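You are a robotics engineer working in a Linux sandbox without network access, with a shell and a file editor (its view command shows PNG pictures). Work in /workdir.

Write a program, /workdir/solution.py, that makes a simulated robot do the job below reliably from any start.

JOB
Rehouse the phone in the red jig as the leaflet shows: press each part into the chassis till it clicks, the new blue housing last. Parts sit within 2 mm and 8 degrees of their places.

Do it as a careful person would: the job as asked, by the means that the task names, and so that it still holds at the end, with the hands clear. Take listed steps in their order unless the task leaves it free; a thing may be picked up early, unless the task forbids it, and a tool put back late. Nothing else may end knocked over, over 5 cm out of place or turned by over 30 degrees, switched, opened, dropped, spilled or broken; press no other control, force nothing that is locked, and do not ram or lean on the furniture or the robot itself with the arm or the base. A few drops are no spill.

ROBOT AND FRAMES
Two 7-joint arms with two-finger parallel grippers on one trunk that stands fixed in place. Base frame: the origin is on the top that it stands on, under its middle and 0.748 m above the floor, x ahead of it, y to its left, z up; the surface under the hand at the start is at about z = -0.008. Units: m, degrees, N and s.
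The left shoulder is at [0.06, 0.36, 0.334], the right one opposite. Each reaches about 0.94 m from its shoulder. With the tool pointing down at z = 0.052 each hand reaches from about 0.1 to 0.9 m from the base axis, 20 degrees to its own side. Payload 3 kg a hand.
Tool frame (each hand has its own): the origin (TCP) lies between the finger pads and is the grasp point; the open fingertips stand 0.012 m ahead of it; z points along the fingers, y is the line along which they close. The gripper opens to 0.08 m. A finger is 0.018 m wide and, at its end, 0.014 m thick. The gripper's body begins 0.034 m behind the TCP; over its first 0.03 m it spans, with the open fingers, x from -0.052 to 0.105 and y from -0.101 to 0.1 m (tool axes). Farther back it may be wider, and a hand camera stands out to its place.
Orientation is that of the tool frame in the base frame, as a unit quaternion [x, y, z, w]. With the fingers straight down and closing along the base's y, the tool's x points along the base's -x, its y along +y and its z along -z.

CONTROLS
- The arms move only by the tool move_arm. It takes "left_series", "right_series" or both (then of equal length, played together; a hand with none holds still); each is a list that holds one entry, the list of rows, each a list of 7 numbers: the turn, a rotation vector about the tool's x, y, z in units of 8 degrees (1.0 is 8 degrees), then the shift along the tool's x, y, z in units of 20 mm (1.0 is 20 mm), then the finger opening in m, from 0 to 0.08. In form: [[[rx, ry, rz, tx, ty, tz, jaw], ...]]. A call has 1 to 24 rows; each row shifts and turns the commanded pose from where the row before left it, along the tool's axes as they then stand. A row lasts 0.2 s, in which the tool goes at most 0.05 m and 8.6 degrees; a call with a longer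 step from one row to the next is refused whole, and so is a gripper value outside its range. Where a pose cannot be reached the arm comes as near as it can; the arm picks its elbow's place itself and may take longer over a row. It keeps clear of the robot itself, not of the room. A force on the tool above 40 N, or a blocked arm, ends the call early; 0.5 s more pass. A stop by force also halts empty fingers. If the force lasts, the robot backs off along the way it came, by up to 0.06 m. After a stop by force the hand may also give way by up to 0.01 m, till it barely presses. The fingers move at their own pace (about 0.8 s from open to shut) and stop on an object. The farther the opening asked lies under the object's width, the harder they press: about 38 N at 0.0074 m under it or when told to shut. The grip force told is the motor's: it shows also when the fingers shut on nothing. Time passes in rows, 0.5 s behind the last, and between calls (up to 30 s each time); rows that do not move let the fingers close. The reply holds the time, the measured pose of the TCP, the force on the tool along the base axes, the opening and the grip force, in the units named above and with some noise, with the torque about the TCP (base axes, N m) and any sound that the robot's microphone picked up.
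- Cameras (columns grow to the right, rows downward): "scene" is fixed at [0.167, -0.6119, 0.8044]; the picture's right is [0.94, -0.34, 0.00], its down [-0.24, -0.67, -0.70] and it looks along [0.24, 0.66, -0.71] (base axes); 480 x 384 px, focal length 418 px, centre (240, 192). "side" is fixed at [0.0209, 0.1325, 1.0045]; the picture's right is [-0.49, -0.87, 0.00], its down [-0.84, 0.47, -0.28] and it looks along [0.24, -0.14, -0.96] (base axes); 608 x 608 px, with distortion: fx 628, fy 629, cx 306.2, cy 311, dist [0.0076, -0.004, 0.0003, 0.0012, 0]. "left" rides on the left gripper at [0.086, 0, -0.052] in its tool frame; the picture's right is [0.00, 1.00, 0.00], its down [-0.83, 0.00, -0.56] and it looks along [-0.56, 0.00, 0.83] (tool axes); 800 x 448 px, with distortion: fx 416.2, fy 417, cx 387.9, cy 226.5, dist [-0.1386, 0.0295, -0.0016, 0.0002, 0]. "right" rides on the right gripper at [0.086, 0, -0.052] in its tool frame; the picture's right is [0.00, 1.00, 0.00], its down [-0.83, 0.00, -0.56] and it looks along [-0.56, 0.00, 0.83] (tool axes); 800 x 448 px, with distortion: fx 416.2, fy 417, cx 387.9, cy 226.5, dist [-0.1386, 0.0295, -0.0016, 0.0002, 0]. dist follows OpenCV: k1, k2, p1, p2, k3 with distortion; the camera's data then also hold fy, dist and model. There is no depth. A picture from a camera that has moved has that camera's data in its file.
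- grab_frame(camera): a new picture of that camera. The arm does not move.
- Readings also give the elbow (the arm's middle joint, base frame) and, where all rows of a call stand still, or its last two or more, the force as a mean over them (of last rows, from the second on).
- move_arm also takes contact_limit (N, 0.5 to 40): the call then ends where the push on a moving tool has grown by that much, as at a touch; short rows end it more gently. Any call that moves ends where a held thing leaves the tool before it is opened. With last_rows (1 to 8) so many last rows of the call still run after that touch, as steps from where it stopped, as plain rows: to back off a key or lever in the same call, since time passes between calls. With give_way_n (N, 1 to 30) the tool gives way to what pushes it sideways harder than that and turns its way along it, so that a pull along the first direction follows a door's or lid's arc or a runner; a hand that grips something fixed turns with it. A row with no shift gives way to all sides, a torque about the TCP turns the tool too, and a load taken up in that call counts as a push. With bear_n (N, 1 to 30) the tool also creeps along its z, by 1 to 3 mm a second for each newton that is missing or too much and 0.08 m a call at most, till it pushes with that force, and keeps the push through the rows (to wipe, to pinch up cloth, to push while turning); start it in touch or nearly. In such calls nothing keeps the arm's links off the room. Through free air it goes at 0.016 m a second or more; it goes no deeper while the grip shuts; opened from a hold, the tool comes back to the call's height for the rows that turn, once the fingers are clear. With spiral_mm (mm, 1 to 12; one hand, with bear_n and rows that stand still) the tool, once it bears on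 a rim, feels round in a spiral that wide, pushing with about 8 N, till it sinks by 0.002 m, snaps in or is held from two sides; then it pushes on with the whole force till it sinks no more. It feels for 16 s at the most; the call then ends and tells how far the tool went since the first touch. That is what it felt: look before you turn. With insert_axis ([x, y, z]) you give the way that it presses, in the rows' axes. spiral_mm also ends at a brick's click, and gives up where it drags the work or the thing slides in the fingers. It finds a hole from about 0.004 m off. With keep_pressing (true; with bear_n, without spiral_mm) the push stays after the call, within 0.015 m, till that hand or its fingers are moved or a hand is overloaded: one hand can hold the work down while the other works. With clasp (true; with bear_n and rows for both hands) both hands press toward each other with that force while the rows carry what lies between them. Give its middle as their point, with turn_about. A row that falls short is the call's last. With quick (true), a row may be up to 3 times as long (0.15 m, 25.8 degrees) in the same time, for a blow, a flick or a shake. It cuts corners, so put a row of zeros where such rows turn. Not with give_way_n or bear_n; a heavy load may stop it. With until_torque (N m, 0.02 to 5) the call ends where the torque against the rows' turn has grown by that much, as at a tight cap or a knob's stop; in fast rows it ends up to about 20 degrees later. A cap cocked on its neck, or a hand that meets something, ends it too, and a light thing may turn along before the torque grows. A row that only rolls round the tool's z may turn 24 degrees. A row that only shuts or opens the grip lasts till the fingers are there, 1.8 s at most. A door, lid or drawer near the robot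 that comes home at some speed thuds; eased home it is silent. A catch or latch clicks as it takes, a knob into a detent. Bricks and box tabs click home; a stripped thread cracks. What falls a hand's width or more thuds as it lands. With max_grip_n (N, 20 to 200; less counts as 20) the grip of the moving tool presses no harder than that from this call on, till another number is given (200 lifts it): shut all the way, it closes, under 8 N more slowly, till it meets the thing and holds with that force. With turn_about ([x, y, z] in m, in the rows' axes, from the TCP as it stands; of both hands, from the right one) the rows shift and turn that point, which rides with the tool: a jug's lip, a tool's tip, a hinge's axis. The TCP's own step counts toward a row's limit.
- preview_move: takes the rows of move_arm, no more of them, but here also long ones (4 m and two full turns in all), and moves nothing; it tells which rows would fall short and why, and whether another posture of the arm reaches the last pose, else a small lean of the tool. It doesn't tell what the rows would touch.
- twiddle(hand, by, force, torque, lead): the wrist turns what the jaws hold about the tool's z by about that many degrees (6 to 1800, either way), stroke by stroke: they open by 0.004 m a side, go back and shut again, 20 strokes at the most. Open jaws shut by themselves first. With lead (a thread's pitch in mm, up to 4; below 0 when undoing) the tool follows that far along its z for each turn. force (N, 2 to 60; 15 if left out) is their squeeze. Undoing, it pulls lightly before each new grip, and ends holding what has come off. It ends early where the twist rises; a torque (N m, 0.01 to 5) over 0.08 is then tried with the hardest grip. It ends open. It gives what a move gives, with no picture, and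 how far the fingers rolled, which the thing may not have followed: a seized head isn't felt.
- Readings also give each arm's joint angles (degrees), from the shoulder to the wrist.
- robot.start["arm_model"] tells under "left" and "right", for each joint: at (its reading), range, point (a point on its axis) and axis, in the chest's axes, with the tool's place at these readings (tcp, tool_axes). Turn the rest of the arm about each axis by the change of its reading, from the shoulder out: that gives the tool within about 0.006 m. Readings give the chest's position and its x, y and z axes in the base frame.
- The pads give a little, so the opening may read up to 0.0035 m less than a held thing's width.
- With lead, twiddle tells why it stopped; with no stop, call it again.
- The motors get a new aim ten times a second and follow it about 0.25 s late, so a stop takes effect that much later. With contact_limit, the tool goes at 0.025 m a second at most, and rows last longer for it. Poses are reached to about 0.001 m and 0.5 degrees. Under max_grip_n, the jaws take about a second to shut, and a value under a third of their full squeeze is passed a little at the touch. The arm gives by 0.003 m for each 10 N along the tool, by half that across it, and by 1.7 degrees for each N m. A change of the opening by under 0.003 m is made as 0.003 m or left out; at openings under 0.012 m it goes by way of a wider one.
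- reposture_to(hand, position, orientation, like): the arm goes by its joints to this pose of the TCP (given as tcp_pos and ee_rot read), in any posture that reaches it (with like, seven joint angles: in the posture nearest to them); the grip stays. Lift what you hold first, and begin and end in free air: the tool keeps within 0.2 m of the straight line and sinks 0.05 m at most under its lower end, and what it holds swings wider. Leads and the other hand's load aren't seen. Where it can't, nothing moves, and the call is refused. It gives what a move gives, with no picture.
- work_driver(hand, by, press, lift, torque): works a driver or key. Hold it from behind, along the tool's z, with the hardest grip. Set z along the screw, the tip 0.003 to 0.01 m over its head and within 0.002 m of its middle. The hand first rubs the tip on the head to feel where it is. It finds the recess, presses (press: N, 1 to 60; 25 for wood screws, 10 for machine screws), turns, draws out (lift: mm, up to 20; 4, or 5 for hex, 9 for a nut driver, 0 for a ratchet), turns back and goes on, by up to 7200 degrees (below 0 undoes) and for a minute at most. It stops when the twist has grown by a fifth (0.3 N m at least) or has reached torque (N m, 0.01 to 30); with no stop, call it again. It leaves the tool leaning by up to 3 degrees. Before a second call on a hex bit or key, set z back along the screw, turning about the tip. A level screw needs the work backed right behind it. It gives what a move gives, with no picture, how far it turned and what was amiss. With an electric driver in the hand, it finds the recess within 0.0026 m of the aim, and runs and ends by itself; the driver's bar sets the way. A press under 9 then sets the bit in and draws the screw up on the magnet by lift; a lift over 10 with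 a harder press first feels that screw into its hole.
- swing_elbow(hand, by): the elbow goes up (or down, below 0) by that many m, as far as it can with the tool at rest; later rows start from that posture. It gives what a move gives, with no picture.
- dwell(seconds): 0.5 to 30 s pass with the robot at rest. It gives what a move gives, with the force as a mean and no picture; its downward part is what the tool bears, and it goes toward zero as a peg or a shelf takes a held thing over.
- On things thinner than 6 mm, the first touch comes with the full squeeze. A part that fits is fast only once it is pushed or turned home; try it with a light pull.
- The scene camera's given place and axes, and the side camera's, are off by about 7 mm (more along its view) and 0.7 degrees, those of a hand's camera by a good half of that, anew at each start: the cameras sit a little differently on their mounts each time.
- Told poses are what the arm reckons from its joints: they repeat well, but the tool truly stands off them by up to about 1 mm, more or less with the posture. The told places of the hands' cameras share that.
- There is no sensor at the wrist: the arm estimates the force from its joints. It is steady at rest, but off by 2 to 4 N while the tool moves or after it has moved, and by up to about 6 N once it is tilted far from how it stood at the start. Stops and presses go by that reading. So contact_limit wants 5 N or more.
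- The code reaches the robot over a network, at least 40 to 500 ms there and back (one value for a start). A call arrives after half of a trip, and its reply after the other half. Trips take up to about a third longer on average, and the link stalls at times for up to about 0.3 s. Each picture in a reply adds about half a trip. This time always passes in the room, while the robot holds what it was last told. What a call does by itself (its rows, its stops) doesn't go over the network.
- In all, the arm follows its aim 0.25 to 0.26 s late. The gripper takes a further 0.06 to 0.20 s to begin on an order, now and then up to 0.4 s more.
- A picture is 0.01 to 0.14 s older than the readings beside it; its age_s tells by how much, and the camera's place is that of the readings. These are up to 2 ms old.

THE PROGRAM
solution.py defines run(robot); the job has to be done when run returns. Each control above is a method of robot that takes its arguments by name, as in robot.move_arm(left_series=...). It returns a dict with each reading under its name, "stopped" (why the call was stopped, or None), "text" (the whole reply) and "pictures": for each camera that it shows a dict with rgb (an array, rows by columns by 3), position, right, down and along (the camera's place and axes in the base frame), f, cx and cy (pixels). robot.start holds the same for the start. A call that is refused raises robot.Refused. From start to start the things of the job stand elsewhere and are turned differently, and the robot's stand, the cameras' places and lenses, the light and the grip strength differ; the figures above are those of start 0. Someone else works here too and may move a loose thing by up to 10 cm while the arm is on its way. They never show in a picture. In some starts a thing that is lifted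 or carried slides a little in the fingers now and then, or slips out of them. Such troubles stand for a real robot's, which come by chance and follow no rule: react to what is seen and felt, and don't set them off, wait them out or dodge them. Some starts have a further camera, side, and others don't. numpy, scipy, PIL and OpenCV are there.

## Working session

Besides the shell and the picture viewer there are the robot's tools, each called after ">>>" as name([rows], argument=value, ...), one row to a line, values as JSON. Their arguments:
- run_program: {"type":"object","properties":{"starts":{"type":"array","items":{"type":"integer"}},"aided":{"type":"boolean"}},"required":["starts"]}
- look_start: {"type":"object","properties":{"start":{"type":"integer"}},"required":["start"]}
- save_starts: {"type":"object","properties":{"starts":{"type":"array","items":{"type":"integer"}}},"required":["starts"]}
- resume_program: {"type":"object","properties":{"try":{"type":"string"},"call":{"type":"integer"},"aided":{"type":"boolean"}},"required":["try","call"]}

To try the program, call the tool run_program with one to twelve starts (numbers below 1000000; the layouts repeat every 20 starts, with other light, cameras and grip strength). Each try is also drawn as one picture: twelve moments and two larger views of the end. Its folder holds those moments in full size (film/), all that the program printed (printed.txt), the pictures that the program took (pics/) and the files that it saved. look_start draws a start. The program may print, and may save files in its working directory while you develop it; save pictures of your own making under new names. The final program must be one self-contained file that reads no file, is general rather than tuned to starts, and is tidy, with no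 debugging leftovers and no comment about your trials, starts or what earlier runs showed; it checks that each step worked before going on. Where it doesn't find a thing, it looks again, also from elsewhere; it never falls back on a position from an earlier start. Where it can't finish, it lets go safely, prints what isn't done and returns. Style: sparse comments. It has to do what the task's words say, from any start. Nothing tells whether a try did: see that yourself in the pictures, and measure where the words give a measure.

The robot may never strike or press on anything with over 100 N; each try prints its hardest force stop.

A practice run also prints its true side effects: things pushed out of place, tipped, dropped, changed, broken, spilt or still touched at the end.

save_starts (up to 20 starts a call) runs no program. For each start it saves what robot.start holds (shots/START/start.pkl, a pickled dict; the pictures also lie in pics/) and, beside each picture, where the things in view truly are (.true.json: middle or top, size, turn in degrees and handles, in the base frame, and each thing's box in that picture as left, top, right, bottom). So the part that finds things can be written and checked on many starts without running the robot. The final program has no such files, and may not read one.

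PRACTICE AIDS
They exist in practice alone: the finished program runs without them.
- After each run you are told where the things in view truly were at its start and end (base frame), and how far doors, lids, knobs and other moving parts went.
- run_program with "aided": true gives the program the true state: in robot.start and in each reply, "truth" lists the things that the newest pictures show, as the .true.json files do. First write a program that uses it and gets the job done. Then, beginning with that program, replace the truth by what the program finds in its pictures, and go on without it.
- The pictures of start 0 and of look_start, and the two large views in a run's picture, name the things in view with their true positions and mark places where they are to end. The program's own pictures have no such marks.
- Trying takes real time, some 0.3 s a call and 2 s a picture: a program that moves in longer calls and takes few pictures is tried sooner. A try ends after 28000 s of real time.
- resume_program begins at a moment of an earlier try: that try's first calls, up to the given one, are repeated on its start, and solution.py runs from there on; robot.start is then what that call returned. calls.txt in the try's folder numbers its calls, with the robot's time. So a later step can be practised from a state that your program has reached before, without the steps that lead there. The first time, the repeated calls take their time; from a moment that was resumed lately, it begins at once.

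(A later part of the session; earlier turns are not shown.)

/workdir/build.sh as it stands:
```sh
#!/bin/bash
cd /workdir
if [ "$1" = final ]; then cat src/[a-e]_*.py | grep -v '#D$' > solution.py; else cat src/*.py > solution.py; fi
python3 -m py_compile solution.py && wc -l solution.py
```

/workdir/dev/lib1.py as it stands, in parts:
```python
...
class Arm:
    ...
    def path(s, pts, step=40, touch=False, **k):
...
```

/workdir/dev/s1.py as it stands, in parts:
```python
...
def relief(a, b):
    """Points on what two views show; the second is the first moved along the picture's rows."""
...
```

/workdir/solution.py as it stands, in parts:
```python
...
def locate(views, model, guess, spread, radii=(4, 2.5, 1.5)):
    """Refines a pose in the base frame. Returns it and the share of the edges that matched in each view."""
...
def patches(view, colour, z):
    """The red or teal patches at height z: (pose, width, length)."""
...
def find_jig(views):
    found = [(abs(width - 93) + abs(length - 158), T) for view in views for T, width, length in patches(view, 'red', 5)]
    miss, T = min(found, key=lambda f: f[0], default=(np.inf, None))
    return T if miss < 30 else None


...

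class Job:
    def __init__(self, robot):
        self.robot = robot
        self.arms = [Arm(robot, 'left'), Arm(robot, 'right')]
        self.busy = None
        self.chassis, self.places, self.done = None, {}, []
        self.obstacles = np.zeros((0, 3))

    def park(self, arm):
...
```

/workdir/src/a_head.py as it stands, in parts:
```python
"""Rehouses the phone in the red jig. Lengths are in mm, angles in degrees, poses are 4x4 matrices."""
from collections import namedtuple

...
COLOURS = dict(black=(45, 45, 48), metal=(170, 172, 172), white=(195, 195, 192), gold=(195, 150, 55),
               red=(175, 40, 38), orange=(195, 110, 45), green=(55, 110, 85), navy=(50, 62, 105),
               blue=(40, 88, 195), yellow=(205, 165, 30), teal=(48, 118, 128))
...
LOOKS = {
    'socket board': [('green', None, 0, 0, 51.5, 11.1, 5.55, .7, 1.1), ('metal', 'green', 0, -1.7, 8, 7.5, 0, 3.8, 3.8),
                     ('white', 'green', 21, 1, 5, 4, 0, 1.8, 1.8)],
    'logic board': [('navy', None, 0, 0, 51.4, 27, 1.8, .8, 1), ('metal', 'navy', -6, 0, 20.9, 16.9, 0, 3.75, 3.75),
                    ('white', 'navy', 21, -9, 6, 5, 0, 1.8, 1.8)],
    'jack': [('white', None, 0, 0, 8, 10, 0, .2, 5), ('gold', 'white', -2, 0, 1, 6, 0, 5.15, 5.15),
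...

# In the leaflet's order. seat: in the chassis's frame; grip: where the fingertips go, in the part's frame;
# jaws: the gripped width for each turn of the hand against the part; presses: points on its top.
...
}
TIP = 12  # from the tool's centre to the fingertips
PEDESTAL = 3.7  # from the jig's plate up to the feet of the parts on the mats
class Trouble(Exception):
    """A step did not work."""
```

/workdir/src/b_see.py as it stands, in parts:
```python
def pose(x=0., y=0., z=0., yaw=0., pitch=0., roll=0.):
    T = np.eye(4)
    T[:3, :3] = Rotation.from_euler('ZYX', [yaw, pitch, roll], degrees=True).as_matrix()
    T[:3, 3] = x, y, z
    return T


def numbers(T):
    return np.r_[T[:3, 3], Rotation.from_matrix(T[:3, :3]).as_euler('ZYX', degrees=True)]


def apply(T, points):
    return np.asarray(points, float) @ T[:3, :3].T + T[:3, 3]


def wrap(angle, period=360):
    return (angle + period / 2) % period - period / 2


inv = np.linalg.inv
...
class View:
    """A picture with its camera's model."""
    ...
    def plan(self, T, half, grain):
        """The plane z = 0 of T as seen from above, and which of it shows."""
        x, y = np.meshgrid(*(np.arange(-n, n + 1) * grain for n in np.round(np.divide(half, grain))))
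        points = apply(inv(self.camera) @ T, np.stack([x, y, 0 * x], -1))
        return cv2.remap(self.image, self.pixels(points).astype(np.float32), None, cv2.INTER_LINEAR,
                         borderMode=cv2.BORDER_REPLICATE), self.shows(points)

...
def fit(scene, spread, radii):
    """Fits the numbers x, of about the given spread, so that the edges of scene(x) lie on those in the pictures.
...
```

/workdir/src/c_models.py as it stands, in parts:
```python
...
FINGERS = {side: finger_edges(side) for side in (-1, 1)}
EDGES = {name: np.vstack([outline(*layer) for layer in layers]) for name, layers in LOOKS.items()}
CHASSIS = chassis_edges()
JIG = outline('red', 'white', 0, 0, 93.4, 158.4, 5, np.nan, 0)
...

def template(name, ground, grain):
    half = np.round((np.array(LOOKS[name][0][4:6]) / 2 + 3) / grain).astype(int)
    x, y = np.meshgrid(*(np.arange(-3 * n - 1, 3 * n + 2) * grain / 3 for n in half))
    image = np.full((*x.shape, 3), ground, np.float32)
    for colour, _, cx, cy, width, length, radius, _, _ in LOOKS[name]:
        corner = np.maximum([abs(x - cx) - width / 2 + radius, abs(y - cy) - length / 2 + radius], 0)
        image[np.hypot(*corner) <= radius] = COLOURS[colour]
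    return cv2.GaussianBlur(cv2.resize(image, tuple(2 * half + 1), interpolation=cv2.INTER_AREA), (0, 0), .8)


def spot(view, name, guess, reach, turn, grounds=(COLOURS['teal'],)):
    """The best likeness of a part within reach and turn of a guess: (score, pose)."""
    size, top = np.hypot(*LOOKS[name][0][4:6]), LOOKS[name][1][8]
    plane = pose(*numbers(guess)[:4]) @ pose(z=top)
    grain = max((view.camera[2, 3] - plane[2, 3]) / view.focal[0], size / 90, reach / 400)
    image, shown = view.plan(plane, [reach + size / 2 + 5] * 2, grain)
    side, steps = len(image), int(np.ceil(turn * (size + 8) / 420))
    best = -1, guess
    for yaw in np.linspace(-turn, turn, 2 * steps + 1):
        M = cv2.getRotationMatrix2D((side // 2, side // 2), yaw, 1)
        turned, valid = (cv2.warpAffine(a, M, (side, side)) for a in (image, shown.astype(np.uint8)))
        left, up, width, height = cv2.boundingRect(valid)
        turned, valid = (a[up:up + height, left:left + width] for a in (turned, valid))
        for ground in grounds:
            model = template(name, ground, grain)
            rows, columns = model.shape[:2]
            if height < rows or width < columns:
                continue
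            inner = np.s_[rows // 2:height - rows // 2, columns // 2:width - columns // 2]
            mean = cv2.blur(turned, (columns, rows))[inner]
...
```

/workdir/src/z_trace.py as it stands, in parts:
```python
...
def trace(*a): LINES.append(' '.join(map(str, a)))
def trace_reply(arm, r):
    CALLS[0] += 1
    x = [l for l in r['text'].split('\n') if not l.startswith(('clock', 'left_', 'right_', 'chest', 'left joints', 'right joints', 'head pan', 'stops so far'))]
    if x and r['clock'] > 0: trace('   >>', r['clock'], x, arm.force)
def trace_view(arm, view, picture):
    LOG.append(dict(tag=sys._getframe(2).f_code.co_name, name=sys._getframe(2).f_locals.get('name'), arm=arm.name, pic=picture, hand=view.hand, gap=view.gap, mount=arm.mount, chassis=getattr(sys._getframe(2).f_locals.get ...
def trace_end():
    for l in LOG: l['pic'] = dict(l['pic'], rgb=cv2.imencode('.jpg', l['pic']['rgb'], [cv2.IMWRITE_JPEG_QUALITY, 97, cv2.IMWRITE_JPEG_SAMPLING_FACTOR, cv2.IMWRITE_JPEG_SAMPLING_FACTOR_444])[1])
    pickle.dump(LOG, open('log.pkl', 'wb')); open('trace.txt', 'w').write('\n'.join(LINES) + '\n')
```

```bash
cd /workdir && python3 - <<'EOF'
s=open('src/a_head.py').read()
i=s.index("# In the leaflet's order"); j=s.index("TIP = 12")
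s=s[:i]+'''# seat: in the chassis's frame; grip: where the fingertips go, in the part's frame; press: a point on its top;
# jaws: the gripped width for each turn of the hand against the part.
Part = namedtuple('Part', 'seat grip press jaws')


def boxy(width, length=None):
    return {turn: size for turn, size in zip((-180, -90, 0, 90, 180), (width, length) * 3) if size}


def circular(width):
    return dict.fromkeys(range(-180, 181, 5), width)


PARTS = {  # in the leaflet's order
    'socket board': Part((0, -52.7, 2.95), (0, -1.7, 1.8), (0, -1.7, 3.9), boxy(8.8, 7.5)),
    'logic board': Part((0, 30.57, 2.95), (-6, 0, 2.3), (-2, 0, 4.1), boxy(21, 17)),
    'earpiece': Part((0, 51.12, 2.95), (0, 0, 1.6), (0, 0, 4.6), boxy(14, 10)),
    'jack': Part((17, 51.12, 2.95), (0, 0, 2.5), (1, 0, 5.1), boxy(8, 10)),
    'camera': Part((-17, 51.12, 2.95), (0, 0, 4.7), (0, 0, 6.8), circular(8.4)),
    'motor': Part((-20.75, -40.07, 2.95), (0, 0, 1.6), (0, 0, 4.1), circular(9.8)),
    'loudspeaker': Part((.3, -40.07, 2.95), (0, 0, 2.2), (0, 0, 4.9), boxy(28, 10)),
    'link strip': Part((21, -15.1, 3.3), (0, 0, 1.5), (0, 0, 3.8), boxy(9)),
    'battery': Part((-5.7, -9, 2.95), (0, 0, 3), (0, 0, 5.7), boxy(40, 48)),
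    'shield': Part((0, 30.57, 4), (0, 0, 2.2), (0, 0, 5), boxy(51.4, 27)),
    'housing': Part((0, 0, 2.95), (0, 0, 3), (0, 0, 8.4), boxy(58)),
}
'''+s[j:]
open('src/a_head.py','w').write(s)

s=open('src/c_models.py').read()
s=s.replace('''def spot(view, name, guess, reach, turn, grounds=(COLOURS['teal'],)):
    """The best likeness of a part within reach and turn of a guess: (score, pose)."""''','''def spot(view, name, guess, reach, turn, others, grounds=(COLOURS['teal'],)):
    """The best likeness of a part within reach and turn of a guess, off the other parts: (score, pose)."""''')
s=s.replace('''    side, steps = len(image), int(np.ceil(turn * (size + 8) / 420))
''','''    side, steps = len(image), int(np.ceil(turn * (size + 8) / 420))
    points = np.dstack([*(np.indices(shown.shape)[::-1] - side // 2) * grain, np.zeros(shown.shape)])
    for other, T in others.items():
        if other != name:
            shown &= ~covers(other, apply(inv(T) @ plane, points))
''')
s=s.replace('''def template(name''','''def covers(name, points, margin=0):
    """Which points, given in a part's frame, lie over or under it."""
    return np.all(abs(points[..., :2]) < np.array(LOOKS[name][0][4:6]) / 2 + margin, -1)


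def phone_edges(names):
    """The edges of the chassis with these parts in it."""
    model = CHASSIS
    for name in names:
        x, y, z = PARTS[name].seat
        model = np.vstack([model[~covers(name, model[:, :2] - (x, y), 1)], EDGES[name] + [x, y, 0, 0, z, z, 0, 0, 0]])
    return model[model[:, 6:].any(1)]


def template(name''')
open('src/c_models.py','w').write(s)

s=open('src/e_job.py').read()
i=s.index("class Job:")
open('src/c_more.py','w').write(s[:i].rstrip()+'\n')
EOF
cat >> src/c_more.py <<'EOF'


def triangulate(views, points):
    """Where the lines of sight through the points come closest."""
    eyes = [view.camera[:3, 3] for view in views]
    across = [np.eye(3) - np.outer(p - eye, p - eye) / ((p - eye) @ (p - eye)) for p, eye in zip(points, eyes)]
    return np.linalg.solve(sum(across), sum(A @ eye for A, eye in zip(across, eyes)))


def locate_held(view, name, held):
    """Refines a part's pose in the tool's frame across the line of sight, which is all that one picture tells well."""
    T = inv(view.camera) @ view.hand @ held
    sight = inv(T)[:3, 3] / np.linalg.norm(T[:3, 3])
    level = np.cross(sight, [0, 0, 1]) / np.hypot(*sight[:2])
    across = np.array([level, np.cross(sight, level)])
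    fits = [fit(lambda x: [(view, EDGES[name], T @ pose(*x[:2] @ across, x[2]), True)], [.5, spread, 1], radii)
            for spread, radii in ((.5, (5, 3, 2, 1.5)), (2, (16, 10, 5, 3, 1.5)))]
    x, count = max(fits, key=lambda f: f[1][0, 0])
    trace('  held', x[:2] @ across, x[2:], count[:, 0] / count[:, 1])  #D
    return held @ pose(*x[:2] @ across, x[2]), count[0, 0] / max(count[0, 1], 20)
EOF
cat > src/d_arm.py <<'EOF'


def above(T, x=0., y=0., z=0., turn=0., pitch=0.):
    """The tool with its fingertips at a point of T, closing along T's x, its camera on the side of T's -y."""
    return T @ pose(x, y, z, 90 + turn, pitch) @ pose(z=TIP) @ np.diag([-1., 1, -1, 1])


def between(A, B, share):
    T = np.eye(4)
    T[:3, :3] = A[:3, :3] @ Rotation.from_rotvec(share * stride(A, B)[0], degrees=True).as_matrix()
    T[:3, 3] = A[:3, 3] + np.round(share * (B[:3, 3] - A[:3, 3]), 1)
    return T


def stride(A, B):
    """The turn and the shift from A to B, in A's axes."""
    T = inv(A) @ B
    return Rotation.from_matrix(T[:3, :3]).as_rotvec(degrees=True), T[:3, 3]


class Arm:
    def __init__(self, robot, name):
        self.robot, self.name, self.side = robot, name, 1 if name == 'left' else -1
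        self.base = np.array(robot.start['arm_model'][name]['point'][0][:2]) * 1000
        self.mount, self.told_mounts, self.clicked = np.eye(4), [], False
        self.dice = np.random.default_rng(0)
        self.read(robot.start)
        self.aim, self.jaw = self.at, 80

    def read(self, reply):
        self.at = pose(*np.array(reply[self.name + '_tcp_pos']) * 1000)
        self.at[:3, :3] = Rotation.from_quat(reply[self.name + '_ee_rot']).as_matrix()
        self.gap = reply[self.name + '_finger_gap'] * 1000
        self.force = np.array(reply[self.name + '_ft_force'])
        self.clicked |= bool(re.search('heard.*(snap|click)', reply['text']))
        self.reply = reply; trace_reply(self, reply)  #D

    def series(self, poses):
        steps = [stride(A, B) for A, B in zip(poses, poses[1:])]
        return {self.name + '_series': [[np.r_[turn / 8, shift / 20, self.jaw / 1000].tolist() for turn, shift in steps]]}

    def play(self, *targets, jaw=None, rest=0, step=40):
        """Aims at the targets in turn, in straight lines. Tells whether the arm was free to follow."""
        self.jaw = self.jaw if jaw is None else float(np.clip(jaw, 0, 80))
        poses = [self.aim]
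        for target in targets:
            start = poses[-1]
            turn, shift = map(np.linalg.norm, stride(start, target))
            n = max(1, int(np.ceil(max(turn / 8, shift / step) - .02)))
            poses += [between(start, target, (i + 1) / n) for i in range(n)]
        poses += poses[-1:] * rest
        for i in range(0, len(poses) - 1, 24):
            reply = self.robot.move_arm(max_grip_n=20, **self.series(poses[i:i + 25]))
            self.read(reply)
            self.aim = poses[i:i + 25][-1]
            if reply['stopped'] or re.search('measured one|out of reach', reply['text']):
                self.aim = self.at
                return False
        return True

    def arrived(self):
        turn, shift = map(np.linalg.norm, stride(self.aim, self.at))
        return turn < 1.2 and shift < 1.6

    def move(self, *targets, jaw=None, rest=2, step=40):
        """Moves through free air. After a touch the robot may have changed its own aim, which is made up for here."""
        free = self.play(*targets, jaw=jaw, rest=rest, step=step)
        for _ in range(3):
            if free and not self.arrived():
                trace('  late', stride(self.aim, self.at), self.force)  #D
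                free = self.play(rest=1)
            if free and self.arrived():
                return
            if not free or np.linalg.norm(self.force) > 10:
                break
            trace('  RESYNC', stride(self.aim, self.at), self.force)  #D
            self.aim = self.at
            free = self.play(targets[-1], rest=2, step=5)
        raise Trouble(f'the {self.name} arm was stopped')

    def swing(self, target):
        """Poses on an arc round the arm's own foot."""
        (r0, a0), (r1, a1) = ((np.hypot(x, y), np.arctan2(y, x)) for x, y in (T[:2, 3] - self.base for T in (self.aim, target)))
        poses = []
        for share in np.linspace(0, 1, int(abs(a1 - a0) / .4) + 2)[1:]:
            angle = a0 + share * (a1 - a0)
            poses.append(between(self.aim, target, share))
            poses[-1][:2, 3] = self.base + (r0 + share * (r1 - r0)) * np.array([np.cos(angle), np.sin(angle)])
        return poses

    def settle(self, target, within, tries=6):
        """The arm lands a little differently each time: tries till x, y, z and yaw are within their bounds."""
        bias = np.zeros(6)
        for i in range(tries):
            miss = numbers(inv(self.at @ pose(z=TIP)) @ target @ pose(z=TIP))
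            if np.all(abs(miss[:4]) <= np.multiply(within, 1 + i / tries)) or self.force[2] > 4:
                break
            bias += .4 * np.clip(miss, -1, 1)
            if not self.play(target @ pose(*bias + self.dice.uniform(-1, 1, 6) * [.2, .2, .1, .05, .15, .15])):
                raise Trouble(f'the {self.name} arm was stopped')
        trace('   settle', i, miss)  #D

    def grip(self, jaw):
        for _ in range(4):
            before = self.gap
            if self.play(jaw=jaw, rest=1) and (abs(self.gap - self.jaw) < 1 or abs(self.gap - before) < .5):
                break

    def reaches(self, *targets):
        try:
            text = self.robot.preview_move(**self.series([self.aim, *targets]))['text']
        except self.robot.Refused:
            return False
        if 'every row' not in text: trace('  preview', text)  #D
        return 'every row is in reach' in text

    def look(self):
        picture = self.robot.grab_frame(camera=self.name)['pictures'][self.name]
        view = View(picture, self.mount, gap=self.gap)
        self.told_mounts.append(numbers(inv(self.at) @ view.told))
        view.hand = view.told @ inv(pose(*np.median(self.told_mounts, 0)))
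        trace_view(self, view, picture)  #D
        return view
EOF
sed -i 's/^from collections import namedtuple/import re\nfrom collections import namedtuple/' src/a_head.py
cat > src/e_job.py <<'EOF'


class Job:
    def __init__(self, robot):
        self.robot = robot
        self.arms = [Arm(robot, 'right'), Arm(robot, 'left')]
        self.arm = None
        self.chassis, self.chassis_for = None, {}
        self.places, self.done = {}, []
        self.obstacles = np.zeros((0, 3))

    def park(self, arm):
        x, y = self.chassis[:2, 3] - arm.base
        angle = np.arctan2(y, x) + arm.side * np.radians(75)
        home = above(pose(*arm.base + 310 * np.array([np.cos(angle), np.sin(angle)]), 330, -90))
        arm.play(pose(z=max(340 - arm.aim[2, 3], 0)) @ arm.aim)
        arm.move(*arm.swing(home), jaw=80)

    def call(self, arm):
        """Gives the work area to one arm, or to none. Each arm has its own slightly different idea of where things are."""
        if self.arm is not arm:
            if self.arm:
                self.chassis_for[self.arm] = self.chassis
                self.park(self.arm)
            self.arm, self.chassis = arm, self.chassis_for.get(arm, self.chassis)
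            if arm:
                arm.move(*arm.swing(above(self.chassis, z=320)))

    def calibrate(self):
        """Finds the chassis, and how the camera sits on the hand, from the fingers and the level jig."""
        arm = self.arm
        arm.move(above(self.chassis, 0, 30, 100, pitch=25), rest=4)
        views = [arm.look()]
        mount, jig = np.eye(4), find_jig(views)
        arm.move(above(jig, 0, 25, 68), jaw=20, rest=5)
        views.append(arm.look())

        def scene(x):
            items = []
            for view, drift in zip(views, (np.eye(4), pose(*x[10:16]))):
                to_camera = inv(view.told @ mount @ pose(*x[:6]))
                items += [(view, model, to_camera @ jig @ pose(*x[6:10]) @ drift, True) for model in models]
                items += [(view, model, to_camera @ view.hand @ pose(8.85, side * view.gap / 2, 0, 90, 0, 90), False)
                          for side, model in FINGERS.items()]
            return items

        for models, radii in ([JIG], (40, 20, 10, 5)), ([JIG, CHASSIS], (3, 2)), ([CHASSIS], (2, 1.5)):
            x, count = fit(scene, [3] * 3 + [.4] * 3 + [5] * 4 + [.1] * 3 + [.02] * 3, radii)
            mount, jig = mount @ pose(*x[:6]), jig @ pose(*x[6:10])
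        trace('calib', arm.name, numbers(mount), numbers(jig), x[10:], count[:, 0] / count[:, 1])  #D
        arm.mount, self.chassis = mount, jig

    def survey(self):
        self.chassis = find_jig([View(picture) for picture in self.robot.start['pictures'].values()])
        for arm in self.arms:
            self.park(arm)
        mats = []
        for arm in self.arms:
            self.call(arm)
            self.calibrate()
            arm.play(above(self.chassis, z=190), jaw=80)
            views = []
            for side in 130, 200:
                arm.move(above(self.chassis, -side * arm.side, 25, 290, pitch=28), rest=3)
                views.append(arm.look())
            points = relief(*views)
            self.obstacles = np.vstack([self.obstacles, points[abs(points[:, 2] - self.chassis[2, 3] - 70) < 35]])
            yaw = numbers(self.chassis)[3]
            mats += [(views[1], pose(*mat[:3, 3], yaw + wrap(numbers(mat)[3] - yaw, 90)))
                     for mat, width, _ in patches(views[1], 'teal', self.chassis[2, 3] + PEDESTAL) if width > 100]
        for name in sorted(PARTS, key=lambda name: -np.prod(LOOKS[name][0][4:6])):
            found = [spot(view, name, mat, 110, 20, self.places) for view, mat in mats]
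            score, self.places[name] = max(found, key=lambda f: f[0], default=(0, self.chassis))
            trace('  spot', name, round(score, 2), numbers(self.places[name])[:4])  #D

    def search(self, name):
        """Looks for a part round its last known place, farther and farther."""
        arm = self.arm
        last = pose(*self.places[name][:2, 3], self.chassis[2, 3], numbers(self.chassis)[3])
        found = []
        for x, y, z in (0, 20, 110), (0, 25, 200), (-130, 25, 200), (130, 25, 200), (0, -90, 200), (0, 25, 290):
            lookout = above(last, x, y, z, pitch=28)
            if arm.reaches(lookout):
                arm.move(lookout, jaw=80, rest=3)
                view = arm.look()
                grounds = COLOURS['teal'], COLOURS['red'], np.median(view.image, (0, 1))
                found.append(spot(view, name, last @ pose(x, y - 25), z, 180, self.places, grounds))
                trace('  search', (x, y, z), round(found[-1][0], 2), numbers(found[-1][1])[:4])  #D
                if found[-1][0] > .6:
                    break
        _, self.places[name] = max(found, key=lambda f: f[0], default=(0, last))

    def crowding(self, hand):
        """How far the things around reach into the room that the gripper's body and its camera need."""
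        x, y, z = apply(inv(hand), self.obstacles).T
        depth = np.maximum(np.minimum(30 - abs(x), 108 - abs(y)), np.minimum(55 - abs(x - 55), 60 - abs(y)))
        return np.sort(np.r_[np.zeros(30), np.minimum(depth, -28 - z)])[-30:].mean()

    def choose(self, name, tried):
        """Calls an arm that can take a part from its place to its seat. Returns the hand's turn against the part."""
        part, options = PARTS[name], []
        ends = self.places[name], self.chassis @ pose(*part.seat)
        askew = numbers(inv(ends[1]) @ ends[0])[3]
        for arm in self.arms:
            for turn in part.jaws:
                hands = [above(T, *part.grip, turn) for T in ends]
                spans = [np.linalg.norm(hand[:2, 3] - arm.base) for hand in hands]
                cost = sum(map(self.crowding, hands)) + abs(turn) / 60 + abs(turn + askew) / 80 + .5 * (arm is not self.arm)
                cost += max(340 - min(spans), 0) / 20 + max(max(spans) - 750, 0) / 3
                cost += sum(2 * np.cos(np.radians(turn - old)) ** 2 for old in tried)
                options.append((cost, arm, turn, hands))
        for cost, arm, turn, (grip, seat) in sorted(options, key=lambda option: option[0])[:12]:
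            self.call(arm)
            if arm.reaches(above(self.chassis, z=100), pose(z=90) @ grip, grip, seat):
                trace('  choose', arm.name, turn, round(cost, 1))  #D
                return turn
            trace('  noreach', arm.name, turn, round(cost, 1))  #D
        raise Trouble('it is out of reach')

    def sight(self, name, turn):
        """Measures a lying part from high and from low, and leaves the hand over it."""
        arm, part, place = self.arm, PARTS[name], self.places[name]
        grip = above(np.eye(4), *part.grip, turn)
        arm.play(above(self.chassis, z=100), jaw=part.jaws[turn] + 16)
        views, points = [], []
        for back, height in (0, 90), (10, 14):
            arm.move(place @ grip @ pose(back, 0, -height), rest=3)
            views.append(arm.look())
            ground = np.median(views[-1].plan(place, np.add(LOOKS[name][0][4:6], 5), 1)[0], (0, 1))
            score, found = spot(views[-1], name, place, 25, 15, self.places, [ground])
            old = place  #D
            place, share = locate(views[-1:], EDGES[name], found, [1, 1, .01, 4])
            trace('  view', round(score, 2), numbers(inv(old) @ place)[:4], share)  #D
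            if score + share[0] < 1:
                raise Lost('it is not where it was')
            points.append(apply(place, (0, 0, part.press[2])))
        place[:3, 3] = triangulate(views, points) - (0, 0, part.press[2])
        if abs(place[2, 3] - self.chassis[2, 3] - PEDESTAL) < 2:
            place[2, 3], spread = self.chassis[2, 3] + PEDESTAL, .1
        else:
            spread = 1
        self.places[name], share = locate(views, EDGES[name], place, [1, 1, spread, 2], (6, 4, 2.5, 1.5))
        trace('  sight', numbers(self.places[name])[:4], share, 'z over jig %.2f' % (self.places[name][2, 3] - self.chassis[2, 3]))  #D

    def pick(self, name, turn):
        """Grips and lifts a part. Returns its pose in the tool's frame."""
        arm, place, width = self.arm, self.places[name], PARTS[name].jaws[turn]
        grip = above(place, *PARTS[name].grip, turn)
        arm.move(pose(z=7) @ grip, jaw=max(width + 4, 13))
        arm.grip(arm.jaw)
        if not arm.play(grip, step=2):
            raise Trouble('the fingers did not get down to it')
        arm.settle(grip, [.7, .7, .25, 1])
        before = arm.at
        arm.grip(width - 8)
        trace('  grip gap %.1f' % arm.gap, arm.force, stride(grip, arm.at)[1])  #D
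        if abs(arm.gap - width + .5) > 2.5:
            raise Trouble('the fingers missed it')
        return inv(between(before, arm.at, .5)) @ place

    def carry(self, name, held):
        """Takes a held part low over its seat, so that it cannot fall far. Returns its pose in the tool's frame."""
        arm, gap = self.arm, self.arm.gap
        hover = self.chassis @ pose(*PARTS[name].seat[:2], 18) @ inv(held)
        lifted = pose(z=max(hover[2, 3] - arm.at[2, 3], 8)) @ arm.at
        try:
            arm.move(pose(z=3) @ arm.at, lifted, step=6, rest=1)
            arm.move(hover, step=20, rest=3)
        finally:
            self.places[name] = pose(*(arm.at @ held)[:2, 3], self.chassis[2, 3] + PEDESTAL, numbers(arm.at @ held)[3])
        view = arm.look()
        self.track(view, 2)  #D
        found, share = locate_held(view, name, held)
        if arm.gap < gap - 3:
            raise Trouble('it slipped')
        return found if share > .4 else held

    def lay(self, name, held):
        """Lowers a held part into its pocket, which guides it the last of the way, and lets go."""
        arm = self.arm
        self.places[name] = self.chassis @ pose(*PARTS[name].seat)
        seat = self.places[name] @ inv(held)
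        arm.move(pose(z=6) @ seat, step=5, rest=1)
        arm.settle(pose(z=6) @ seat, [.4, .4, .6, np.degrees(.8 / max(LOOKS[name][0][4:6]))])
        arm.play(pose(z=seat[2, 3] + 2.2 - arm.at[2, 3]) @ arm.aim, step=1.5)
        trace('  down', numbers(inv(self.places[name]) @ arm.at @ held), arm.force)  #D
        self.let_go()

    def let_go(self):
        self.arm.grip(max(self.arm.gap + 5, 13))
        self.arm.play(pose(z=14) @ self.arm.aim, step=7)

    def track(self, view, least=.5):
        """The chassis has some play in the jig."""
        found, share = locate([view], phone_edges(self.done), self.chassis, [.5, .5, .02, .3], (5, 3, 2, 1.5))
        trace('  chassis', numbers(inv(self.chassis) @ found)[:4], share)  #D
        if share[0] > least:
            self.chassis = found

    def inspect(self, name):
        """Checks that a part lies in its pocket."""
        self.arm.move(above(self.chassis, 0, 5 + max(PARTS[name].seat[1], 0) * .8, 60), jaw=40, rest=3)
        view = self.arm.look()
        self.track(view)
        seat = self.chassis @ pose(*PARTS[name].seat) @ pose(z=0 if self.arm.clicked else 1.1)
        found, share = locate([view], EDGES[name], seat, [1, 1, 1e-4, 3], (6, 4, 2.5, 1.5))
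        x, y, _, yaw = numbers(inv(seat) @ found)[:4]
        trace('  inspect', numbers(inv(seat) @ found)[:4], share)  #D
        if share[0] < .4 or np.hypot(x, y) > 1.6 or abs(yaw) > 7:
            raise Trouble('it does not lie in its pocket')

    def press(self, name):
        """Presses harder and harder till it clicks. The shut fingers lean a little: flat on flat they judder."""
        arm = self.arm
        point = above(self.chassis @ pose(*PARTS[name].seat), *PARTS[name].press, pitch=-5) @ pose(x=-6)
        arm.move(pose(z=18) @ point, pose(z=5) @ point, jaw=0)
        arm.grip(0)
        arm.play(pose(z=-1) @ point, step=1.2)
        log = [(arm.at[2, 3] - point[2, 3], arm.force[2])]  #D
        for _ in range(20):
            if arm.clicked or arm.force[2] > 31 or arm.at[2, 3] < point[2, 3] - 2:
                break
            arm.play(pose(z=-1.8 if arm.force[2] < 22 else -1) @ arm.aim, step=1)
            log.append((arm.at[2, 3] - point[2, 3], arm.force[2]))  #D
        trace('  press', ' '.join('/'.join('%.1f' % v for v in l) for l in log), arm.clicked)  #D
        arm.play(pose(z=3) @ point, step=4)
        arm.move(pose(z=15) @ point, step=8)
        if not arm.clicked:
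            raise Trouble('it did not click')

    def install(self, name):
        tried = []
        for _ in range(7):
            try:
                turn = self.choose(name, tried)
                self.sight(name, turn)
                tried.append(turn)
                held = self.carry(name, self.pick(name, turn))
                self.arm.clicked = False
                self.lay(name, held)
                self.inspect(name)
                if not self.arm.clicked:
                    self.press(name)
                del self.places[name]
                self.done.append(name)
                return
            except Lost as trouble:
                reason = trouble
                trace('LOST', self.arm.reply['clock'])  #D
                self.search(name)
            except Trouble as trouble:
                reason = trouble
                trace('TROUBLE', trouble, self.arm.reply['clock']); self.arm.look()  #D
                self.let_go()
        raise Trouble(f'{name}: {reason}')

    def work(self):
        self.survey()
        for name in PARTS:
            trace('==', name, self.arm.reply['clock'])  #D
            self.install(name)
        self.inspect('housing')


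def run(robot):
    job = Job(robot)
    try:
        job.work()
        print('The phone is rehoused.')
    except Trouble as trouble:
        print(f'Stopped ({trouble}). Not in place:', ', '.join(name for name in PARTS if name not in job.done))
    finally:  #D
        trace_end()  #D
    job.call(None)
EOF
python3 - <<'EOF'
s=open('/workdir/src/a_head.py').read()
s+='''

class Lost(Trouble):
    """A thing is not where it was."""
'''
open('/workdir/src/a_head.py','w').write(s)
s=open('/workdir/src/c_models.py').read()
s=s.replace("side, steps = len(image), int(np.ceil(turn * (size + 8) / 420))","turn *= name != 'motor'\n    side, steps = len(image), int(np.ceil(turn * (size + 8) / 420))")
open('/workdir/src/c_models.py','w').write(s)
EOF
cat > dev/sum.py <<'EOF'
# usage: sum.py N|name.. [-v]: short account of the last N runs
import sys,os,re
a=[x for x in sys.argv[1:] if x!='-v']; runs=sorted(os.listdir('runs'))
runs=runs[-int(a[0]):] if a[0].isdigit() else a
for r in runs:
    pr=open(f'runs/{r}/printed.txt').read().strip().splitlines()
    print('#',r,pr[-1][:200] if pr else '')
    if not os.path.exists(f'runs/{r}/trace.txt'): continue
    T=re.sub(' +',' ',open(f'runs/{r}/trace.txt').read()).replace('[ ','[').replace(' ]',']')
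    for b in T.split('\n== '):
        ls=b.split('\n'); odd=[l for l in ls[1:] if re.search('TROUBLE|LOST|RESYNC|noreach|search|stopped|out of reach|thud|pop|POSTURE',l)]
        odd+=[l for l in ls if 'choose' in l and ' 0 ' not in l]
        if odd: print('  ',ls[0][:22],'|',' | '.join(re.sub(r'\(the readings.*|; the commanded.*','',l.strip())[:110] for l in odd[:8]))
EOF
./build.sh
```

```text
802 solution.py
```

>>> run_program(starts=[20,22,23,24,25,26])

```text
start 20: the program ran to its end; ended at 182 s after 96 calls; force stops 0; side effects: none; picture: runs/023_start20/film.png
truly, at the start (base frame, m): blue logic board middle [0.3, -0.16, 0.009], turned -104.0 degrees; green socket board middle [0.242, 0.191, 0.009], turned -85.0 degrees; square camera middle [0.351, 0.222, 0.011], turned -87.0 degrees; gold earpiece middle [0.353, 0.172, 0.009], turned -89.0 degrees; white headphone jack middle [0.356, 0.122, 0.01], turned -84.0 degrees; round vibration motor middle [0.296, 0.219, 0.009], turned -86.0 degrees; long loudspeaker middle [0.299, 0.169, 0.01], turned -88.0 degrees; orange link strip middle [0.273, 0.113, 0.009], turned -90.0 degrees; black board shield middle [0.241, -0.149, 0.01], turned -99.0 degrees; small phone battery middle [0.174, -0.136, 0.01], turned -101.0 degrees; new blue housing middle [0.216, -0.24, 0.011], turned -103.0 degrees; phone leaflet middle [0.529, 0.156, 0.127], turned -80.0 degrees; blue charging board middle [0.339, 0.316, 0.036], turned -84.0 degrees; stripped phone chassis middle [0.287, 0.001, 0.007], turned -84.0 degrees; large parts mat middle [0.225, -0.195, 0.004], turned -101.0 degrees; small parts mat middle [0.299, 0.169, 0.001], turned -87.0 degrees
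truly, at the end (base frame, m): blue logic board middle [0.3, -0.16, 0.009], turned -104.0 degrees; green socket board middle [0.242, 0.191, 0.009], turned -85.0 degrees; square camera middle [0.351, 0.222, 0.011], turned -87.0 degrees; gold earpiece middle [0.353, 0.172, 0.009], turned -89.0 degrees; white headphone jack middle [0.356, 0.122, 0.01], turned -84.0 degrees; round vibration motor middle [0.296, 0.219, 0.009], turned -86.0 degrees; long loudspeaker middle [0.299, 0.169, 0.01], turned -88.0 degrees; orange link strip middle [0.273, 0.113, 0.009], turned -90.0 degrees; black board shield middle [0.241, -0.149, 0.01], turned -99.0 degrees; small phone battery middle [0.174, -0.136, 0.01], turned -101.0 degrees; new blue housing middle [0.216, -0.24, 0.011], turned -103.0 degrees; white sleeve middle [0.357, 0.455, 0.024], turned -84.0 degrees; blue charging board middle [0.339, 0.316, 0.036], turned -84.0 degrees; black top panel middle [0.267, 0.446, -0.001], turned -84.0 degrees; power bank leaflet middle [0.508, 0.641, 0.127], turned -84.0 degrees; silver torch lens middle [0.281, 0.312, 0.012], turned -84.0 degrees
Stopped (socket board: it is not where it was). Not in place: socket board, logic board, earpiece, jack, camera, motor, loudspeaker, link strip, battery, shield, housing

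start 22: the program ran to its end; ended at 410 s after 301 calls; force stops 2, the hardest at 40 N; side effects: none; picture: runs/023_start22/film.png
truly, at the start (base frame, m): blue logic board middle [0.306, -0.059, 0.007], turned -80.0 degrees; green socket board middle [0.167, 0.231, 0.007], turned -90.0 degrees; square camera middle [0.277, 0.252, 0.008], turned -92.0 degrees; long loudspeaker middle [0.221, 0.204, 0.007], turned -93.0 degrees; orange link strip middle [0.191, 0.151, 0.007], turned -95.0 degrees; black board shield middle [0.248, -0.073, 0.007], turned -75.0 degrees; small phone battery middle [0.18, -0.089, 0.008], turned -77.0 degrees; new blue housing middle [0.262, -0.166, 0.009], turned -79.0 degrees; phone leaflet middle [0.537, 0.08, 0.124], turned -71.0 degrees; blue charging board middle [0.352, 0.367, 0.034], turned -88.0 degrees; white sleeve middle [0.379, 0.504, 0.022], turned -88.0 degrees; power bank leaflet middle [0.542, 0.681, 0.124], turned -88.0 degrees; silver torch lens middle [0.294, 0.367, 0.01], turned -88.0 degrees; large parts mat middle [0.251, -0.121, 0.002], turned -77.0 degrees; peg holder middle [0.284, 0.367, 0.0], turned -88.0 degrees; stripped phone chassis middle [0.279, 0.056, 0.005], turned -88.0 degrees
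truly, at the end (base frame, m): blue logic board middle [0.31, 0.058, 0.006], turned -88.0 degrees; green socket board middle [0.226, 0.055, 0.006], turned -88.0 degrees; square camera middle [0.329, 0.075, 0.008], turned -87.0 degrees; gold earpiece middle [0.33, 0.058, 0.007], turned -88.0 degrees; white headphone jack middle [0.331, 0.041, 0.007], turned 92.0 degrees; round vibration motor middle [0.222, 0.254, 0.007], turned -91.0 degrees; long loudspeaker middle [0.221, 0.204, 0.007], turned -93.0 degrees; orange link strip middle [0.191, 0.151, 0.007], turned -95.0 degrees; black board shield middle [0.248, -0.072, 0.007], turned -75.0 degrees; small phone battery middle [0.181, -0.089, 0.008], turned -77.0 degrees; new blue housing middle [0.262, -0.166, 0.009], turned -79.0 degrees; blue charging board middle [0.352, 0.367, 0.034], turned -88.0 degrees; white sleeve middle [0.379, 0.504, 0.022], turned -88.0 degrees; black top panel middle [0.289, 0.501, -0.004], turned -88.0 degrees; silver torch lens middle [0.294, 0.367, 0.01], turned -88.0 degrees; blue port bung middle [0.253, 0.389, 0.01], turned -88.0 degrees
Stopped (motor: the right arm was stopped). Not in place: motor, loudspeaker, link strip, battery, shield, housing

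start 23: the program ran to its end; ended at 163 s after 96 calls; force stops 0; side effects: none; picture: runs/023_start23/film.png
truly, at the start (base frame, m): blue logic board middle [0.311, -0.123, 0.008], turned -63.0 degrees; green socket board middle [0.18, 0.178, 0.008], turned -96.0 degrees; square camera middle [0.292, 0.187, 0.009], turned -98.0 degrees; gold earpiece middle [0.285, 0.138, 0.008], turned -100.0 degrees; white headphone jack middle [0.278, 0.088, 0.008], turned -95.0 degrees; round vibration motor middle [0.238, 0.195, 0.008], turned -97.0 degrees; long loudspeaker middle [0.231, 0.146, 0.008], turned -99.0 degrees; orange link strip middle [0.195, 0.096, 0.008], turned -101.0 degrees; black board shield middle [0.259, -0.152, 0.008], turned -58.0 degrees; small phone battery middle [0.199, -0.186, 0.008], turned -60.0 degrees; new blue housing middle [0.299, -0.238, 0.01], turned -62.0 degrees; phone leaflet middle [0.561, -0.005, 0.125], turned -81.0 degrees; blue charging board middle [0.356, 0.302, 0.035], turned -89.0 degrees; white sleeve middle [0.386, 0.438, 0.023], turned -89.0 degrees; silver torch lens middle [0.298, 0.302, 0.01], turned -89.0 degrees; large parts mat middle [0.276, -0.198, 0.003], turned -60.0 degrees
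truly, at the end (base frame, m): blue logic board middle [0.311, -0.123, 0.008], turned -63.0 degrees; green socket board middle [0.18, 0.178, 0.008], turned -96.0 degrees; square camera middle [0.292, 0.187, 0.009], turned -98.0 degrees; gold earpiece middle [0.285, 0.138, 0.008], turned -100.0 degrees; white headphone jack middle [0.278, 0.088, 0.008], turned -95.0 degrees; round vibration motor middle [0.238, 0.195, 0.008], turned -97.0 degrees; long loudspeaker middle [0.231, 0.146, 0.008], turned -99.0 degrees; orange link strip middle [0.195, 0.096, 0.008], turned -101.0 degrees; black board shield middle [0.259, -0.152, 0.008], turned -58.0 degrees; small phone battery middle [0.199, -0.186, 0.008], turned -60.0 degrees; new blue housing middle [0.299, -0.238, 0.01], turned -62.0 degrees; white sleeve middle [0.386, 0.438, 0.023], turned -89.0 degrees; blue charging board middle [0.356, 0.302, 0.035], turned -89.0 degrees; black top panel middle [0.296, 0.436, -0.003], turned -89.0 degrees; silver torch lens middle [0.298, 0.302, 0.01], turned -89.0 degrees; blue port bung middle [0.258, 0.325, 0.01], turned -89.0 degrees
Stopped (socket board: it is not where it was). Not in place: socket board, logic board, earpiece, jack, camera, motor, loudspeaker, link strip, battery, shield, housing

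start 24: the program ran to its end; ended at 308 s after 216 calls; force stops 0; side effects: none; picture: runs/023_start24/film.png
truly, at the start (base frame, m): blue logic board middle [0.212, -0.148, 0.014], turned -101.0 degrees; green socket board middle [0.065, 0.215, 0.014], turned -101.0 degrees; square camera middle [0.178, 0.215, 0.016], turned -103.0 degrees; gold earpiece middle [0.167, 0.166, 0.014], turned -105.0 degrees; white headphone jack middle [0.156, 0.117, 0.015], turned -100.0 degrees; round vibration motor middle [0.124, 0.227, 0.014], turned -102.0 degrees; long loudspeaker middle [0.113, 0.178, 0.015], turned -104.0 degrees; orange link strip middle [0.074, 0.132, 0.014], turned -106.0 degrees; black board shield middle [0.153, -0.14, 0.014], turned -96.0 degrees; small phone battery middle [0.084, -0.13, 0.015], turned -98.0 degrees; new blue housing middle [0.132, -0.232, 0.016], turned -100.0 degrees; phone leaflet middle [0.509, -0.019, 0.132], turned -86.0 degrees; blue charging board middle [0.317, 0.323, 0.041], turned -92.0 degrees; white sleeve middle [0.355, 0.457, 0.029], turned -92.0 degrees; silver torch lens middle [0.259, 0.327, 0.017], turned -92.0 degrees; stripped phone chassis middle [0.222, 0.018, 0.012], turned -92.0 degrees
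truly, at the end (base frame, m): blue logic board middle [0.212, -0.148, 0.014], turned -101.0 degrees; green socket board middle [0.065, 0.215, 0.014], turned -101.0 degrees; square camera middle [0.178, 0.215, 0.016], turned -103.0 degrees; gold earpiece middle [0.167, 0.166, 0.014], turned -105.0 degrees; white headphone jack middle [0.156, 0.117, 0.015], turned -100.0 degrees; round vibration motor middle [0.124, 0.227, 0.014], turned -102.0 degrees; long loudspeaker middle [0.113, 0.178, 0.015], turned -104.0 degrees; orange link strip middle [0.074, 0.132, 0.014], turned -106.0 degrees; black board shield middle [0.153, -0.14, 0.014], turned -96.0 degrees; small phone battery middle [0.084, -0.13, 0.015], turned -98.0 degrees; new blue housing middle [0.132, -0.232, 0.016], turned -100.0 degrees; blue charging board middle [0.317, 0.323, 0.041], turned -92.0 degrees; white sleeve middle [0.355, 0.457, 0.029], turned -92.0 degrees; silver torch lens middle [0.259, 0.327, 0.017], turned -92.0 degrees; black top panel middle [0.265, 0.461, 0.004], turned -92.0 degrees; blue port bung middle [0.22, 0.352, 0.017], turned -92.0 degrees
Stopped (socket board: it is out of reach). Not in place: socket board, logic board, earpiece, jack, camera, motor, loudspeaker, link strip, battery, shield, housing

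start 25: the program ran to its end; ended at 149 s after 86 calls; force stops 0; side effects: none; picture: runs/023_start25/film.png
truly, at the start (base frame, m): blue logic board middle [0.357, -0.108, 0.013], turned -97.0 degrees; green socket board middle [0.188, 0.199, 0.013], turned -96.0 degrees; square camera middle [0.3, 0.208, 0.015], turned -98.0 degrees; gold earpiece middle [0.293, 0.158, 0.014], turned -100.0 degrees; white headphone jack middle [0.286, 0.109, 0.014], turned -95.0 degrees; round vibration motor middle [0.246, 0.216, 0.013], turned -97.0 degrees; long loudspeaker middle [0.239, 0.166, 0.014], turned -99.0 degrees; orange link strip middle [0.203, 0.117, 0.013], turned -101.0 degrees; black board shield middle [0.297, -0.103, 0.014], turned -92.0 degrees; small phone battery middle [0.228, -0.099, 0.014], turned -94.0 degrees; new blue housing middle [0.282, -0.197, 0.015], turned -96.0 degrees; phone leaflet middle [0.529, -0.004, 0.131], turned -93.0 degrees; blue charging board middle [0.378, 0.32, 0.04], turned -94.0 degrees; large parts mat middle [0.285, -0.151, 0.008], turned -94.0 degrees; white sleeve middle [0.421, 0.452, 0.028], turned -94.0 degrees; power bank leaflet middle [0.602, 0.61, 0.131], turned -94.0 degrees
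truly, at the end (base frame, m): blue logic board middle [0.357, -0.108, 0.013], turned -97.0 degrees; green socket board middle [0.188, 0.199, 0.013], turned -96.0 degrees; square camera middle [0.3, 0.208, 0.015], turned -98.0 degrees; gold earpiece middle [0.293, 0.158, 0.014], turned -100.0 degrees; white headphone jack middle [0.286, 0.109, 0.014], turned -95.0 degrees; round vibration motor middle [0.246, 0.216, 0.013], turned -97.0 degrees; long loudspeaker middle [0.239, 0.166, 0.014], turned -99.0 degrees; orange link strip middle [0.203, 0.117, 0.013], turned -101.0 degrees; black board shield middle [0.297, -0.103, 0.014], turned -92.0 degrees; small phone battery middle [0.228, -0.099, 0.014], turned -94.0 degrees; new blue housing middle [0.282, -0.197, 0.015], turned -96.0 degrees; white sleeve middle [0.421, 0.452, 0.028], turned -94.0 degrees; blue charging board middle [0.378, 0.32, 0.04], turned -94.0 degrees; black top panel middle [0.331, 0.459, 0.003], turned -94.0 degrees; blue port bung middle [0.282, 0.352, 0.016], turned -94.0 degrees; silver torch lens middle [0.32, 0.326, 0.016], turned -94.0 degrees
Stopped (socket board: it is not where it was). Not in place: socket board, logic board, earpiece, jack, camera, motor, loudspeaker, link strip, battery, shield, housing

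start 26: the program ran to its end; ended at 145 s after 96 calls; force stops 0; side effects: none; picture: runs/023_start26/film.png
truly, at the start (base frame, m): blue logic board middle [0.294, -0.215, 0.013], turned -96.0 degrees; green socket board middle [0.234, 0.116, 0.013], turned -89.0 degrees; square camera middle [0.344, 0.139, 0.014], turned -91.0 degrees; gold earpiece middle [0.343, 0.089, 0.013], turned -93.0 degrees; white headphone jack middle [0.342, 0.039, 0.013], turned -88.0 degrees; round vibration motor middle [0.289, 0.14, 0.013], turned -90.0 degrees; long loudspeaker middle [0.288, 0.09, 0.013], turned -92.0 degrees; orange link strip middle [0.259, 0.036, 0.013], turned -94.0 degrees; black board shield middle [0.234, -0.212, 0.013], turned -91.0 degrees; small phone battery middle [0.165, -0.207, 0.013], turned -93.0 degrees; new blue housing middle [0.221, -0.305, 0.015], turned -95.0 degrees; phone leaflet middle [0.503, -0.169, 0.13], turned -88.0 degrees; blue charging board middle [0.34, 0.231, 0.04], turned -96.0 degrees; large parts mat middle [0.223, -0.259, 0.008], turned -93.0 degrees; small parts mat middle [0.288, 0.09, 0.004], turned -91.0 degrees
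truly, at the end (base frame, m): blue logic board middle [0.294, -0.215, 0.013], turned -96.0 degrees; green socket board middle [0.234, 0.116, 0.013], turned -89.0 degrees; square camera middle [0.344, 0.139, 0.014], turned -91.0 degrees; gold earpiece middle [0.343, 0.089, 0.013], turned -93.0 degrees; white headphone jack middle [0.342, 0.039, 0.013], turned -88.0 degrees; round vibration motor middle [0.289, 0.14, 0.013], turned -90.0 degrees; long loudspeaker middle [0.288, 0.09, 0.013], turned -92.0 degrees; orange link strip middle [0.259, 0.036, 0.013], turned -94.0 degrees; black board shield middle [0.234, -0.212, 0.013], turned -91.0 degrees; small phone battery middle [0.165, -0.207, 0.013], turned -93.0 degrees; new blue housing middle [0.221, -0.305, 0.015], turned -95.0 degrees; white sleeve middle [0.385, 0.363, 0.028], turned -96.0 degrees; blue charging board middle [0.34, 0.231, 0.04], turned -96.0 degrees; black top panel middle [0.295, 0.372, 0.002], turned -96.0 degrees; power bank leaflet middle [0.569, 0.517, 0.13], turned -96.0 degrees; power bank base middle [0.312, 0.542, 0.025], turned -96.0 degrees
Stopped (socket board: it is not where it was). Not in place: socket board, logic board, earpiece, jack, camera, motor, loudspeaker, link strip, battery, shield, housing
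```

```bash
cd /workdir; python3 dev/sum.py 6
```

```text
# 023_start20 Stopped (socket board: it is not where it was). Not in place: socket board, logic board, earpiece, jack, camera, motor, loudspeaker, link strip, battery, shield, housing
   socket board 49.5 | LOST 71.4 | search (0, 20, 110) 0.73 [242.46 190.91 3.32 -84.21] | LOST 87.0 | search (0, 20, 110) 0.74 [242.78 190.36 3.32 -84.21] | LOST 101.8 | search (0, 20, 110) 0.73 [242.47 190.33 3.32 -84.21] | LOST 116.8 | search (0, 20, 110) 0.73 [242.73 190.35 3.32 -84.21]
# 023_start22 Stopped (motor: the right arm was stopped). Not in place: motor, loudspeaker, link strip, battery, shield, housing
   socket board 44.0 | LOST 61.6 | search (0, 20, 110) 0.56 [162.77 233.54 1.14 11.78] | search (0, 25, 200) 0.65 [164.92 231.36 1.14 -88.22] | noreach right 0 0.0 | noreach right -90 2.6 | choose right 90 2.6
   logic board 122.4 | >> 157.6 ['heard: snap', 'stopped in row 2 (right hand): the force on the tool passed its limit at 40 N 
   earpiece 160.1 | >> 193.5 ['heard: snap', 'stopped in row 5 (right hand): the force on the tool passed its limit at 40 N 
   jack 195.9 | noreach right 0 0.2 | noreach right -90 2.4 | LOST 202.1 | search (0, 20, 110) 0.91 [276.44 150.85 1.28 91.43] | noreach right 0 2.2 | >> 217.3 ["right hand out of reach, approached as far as the arm can: row 2 (row 2: the arm would meet the rob | TROUBLE the right arm was stopped 217.3 | noreach right 0 2.2
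   motor 336.5 | >> 343.3 ["right hand out of reach, approached as far as the arm can: row 1 (row 1: the arm would meet the rob | TROUBLE the right arm was stopped 343.3 | >> 352.0 ["right hand out of reach, approached as far as the arm can: row 1 (row 1: the arm would meet the rob | TROUBLE the right arm was stopped 352.0 | >> 361.8 ["right hand out of reach, approached as far as the arm can: row 1 (row 1: the arm would meet the rob | TROUBLE the right arm was stopped 361.8 | >> 370.5 ["right hand out of reach, approached as far as the arm can: row 1 (row 1: the arm would meet the rob | TROUBLE the right arm was stopped 370.5
# 023_start23 Stopped (socket board: it is not where it was). Not in place: socket board, logic board, earpiece, jack, camera, motor, loudspeaker, link strip, battery, shield, housing
   socket board 43.9 | LOST 64.3 | search (0, 20, 110) 0.76 [180.47 176.98 1.83 -95.7] | RESYNC (array([0.02, 0.34, -0.05]), array([0.68, 0.73, -1.5])) [1.8 1.8 -0.6] | LOST 80.1 | search (0, 20, 110) 0.75 [180.19 177.02 1.83 -95.7] | LOST 93.5 | search (0, 20, 110) 0.75 [180.49 176.99 1.83 -95.7] | LOST 107.2
# 023_start24 Stopped (socket board: it is out of reach). Not in place: socket board, logic board, earpiece, jack, camera, motor, loudspeaker, link strip, battery, shield, housing
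   socket board 39.3 | noreach right 180 5.7 | noreach right -180 5.8 | noreach right 90 14.1 | noreach right -90 14.2 | noreach left 180 14.9 | noreach left -180 15.0 | noreach right 0 15.6 | noreach left 90 23.3
# 023_start25 Stopped (socket board: it is not where it was). Not in place: socket board, logic board, earpiece, jack, camera, motor, loudspeaker, link strip, battery, shield, housing
   socket board 43.3 | LOST 60.7 | search (0, 20, 110) 0.73 [187.78 198.66 7.97 -94.48] | LOST 72.0 | search (0, 20, 110) 0.73 [187.46 198.69 7.97 -94.48] | LOST 83.2 | search (0, 20, 110) 0.74 [187.73 198.67 7.97 -94.48] | LOST 94.1 | search (0, 20, 110) 0.73 [187.41 198.69 7.97 -94.48]
# 023_start26 Stopped (socket board: it is not where it was). Not in place: socket board, logic board, earpiece, jack, camera, motor, loudspeaker, link strip, battery, shield, housing
   socket board 39.2 | LOST 57.1 | search (0, 20, 110) 0.71 [233.45 115.18 7.12 -89.12] | LOST 69.3 | search (0, 20, 110) 0.71 [233.73 116.35 7.12 -89.12] | LOST 81.5 | search (0, 20, 110) 0.72 [233.46 115.76 7.12 -89.12] | LOST 93.5 | search (0, 20, 110) 0.72 [233.76 115.76 7.12 -89.12]
```

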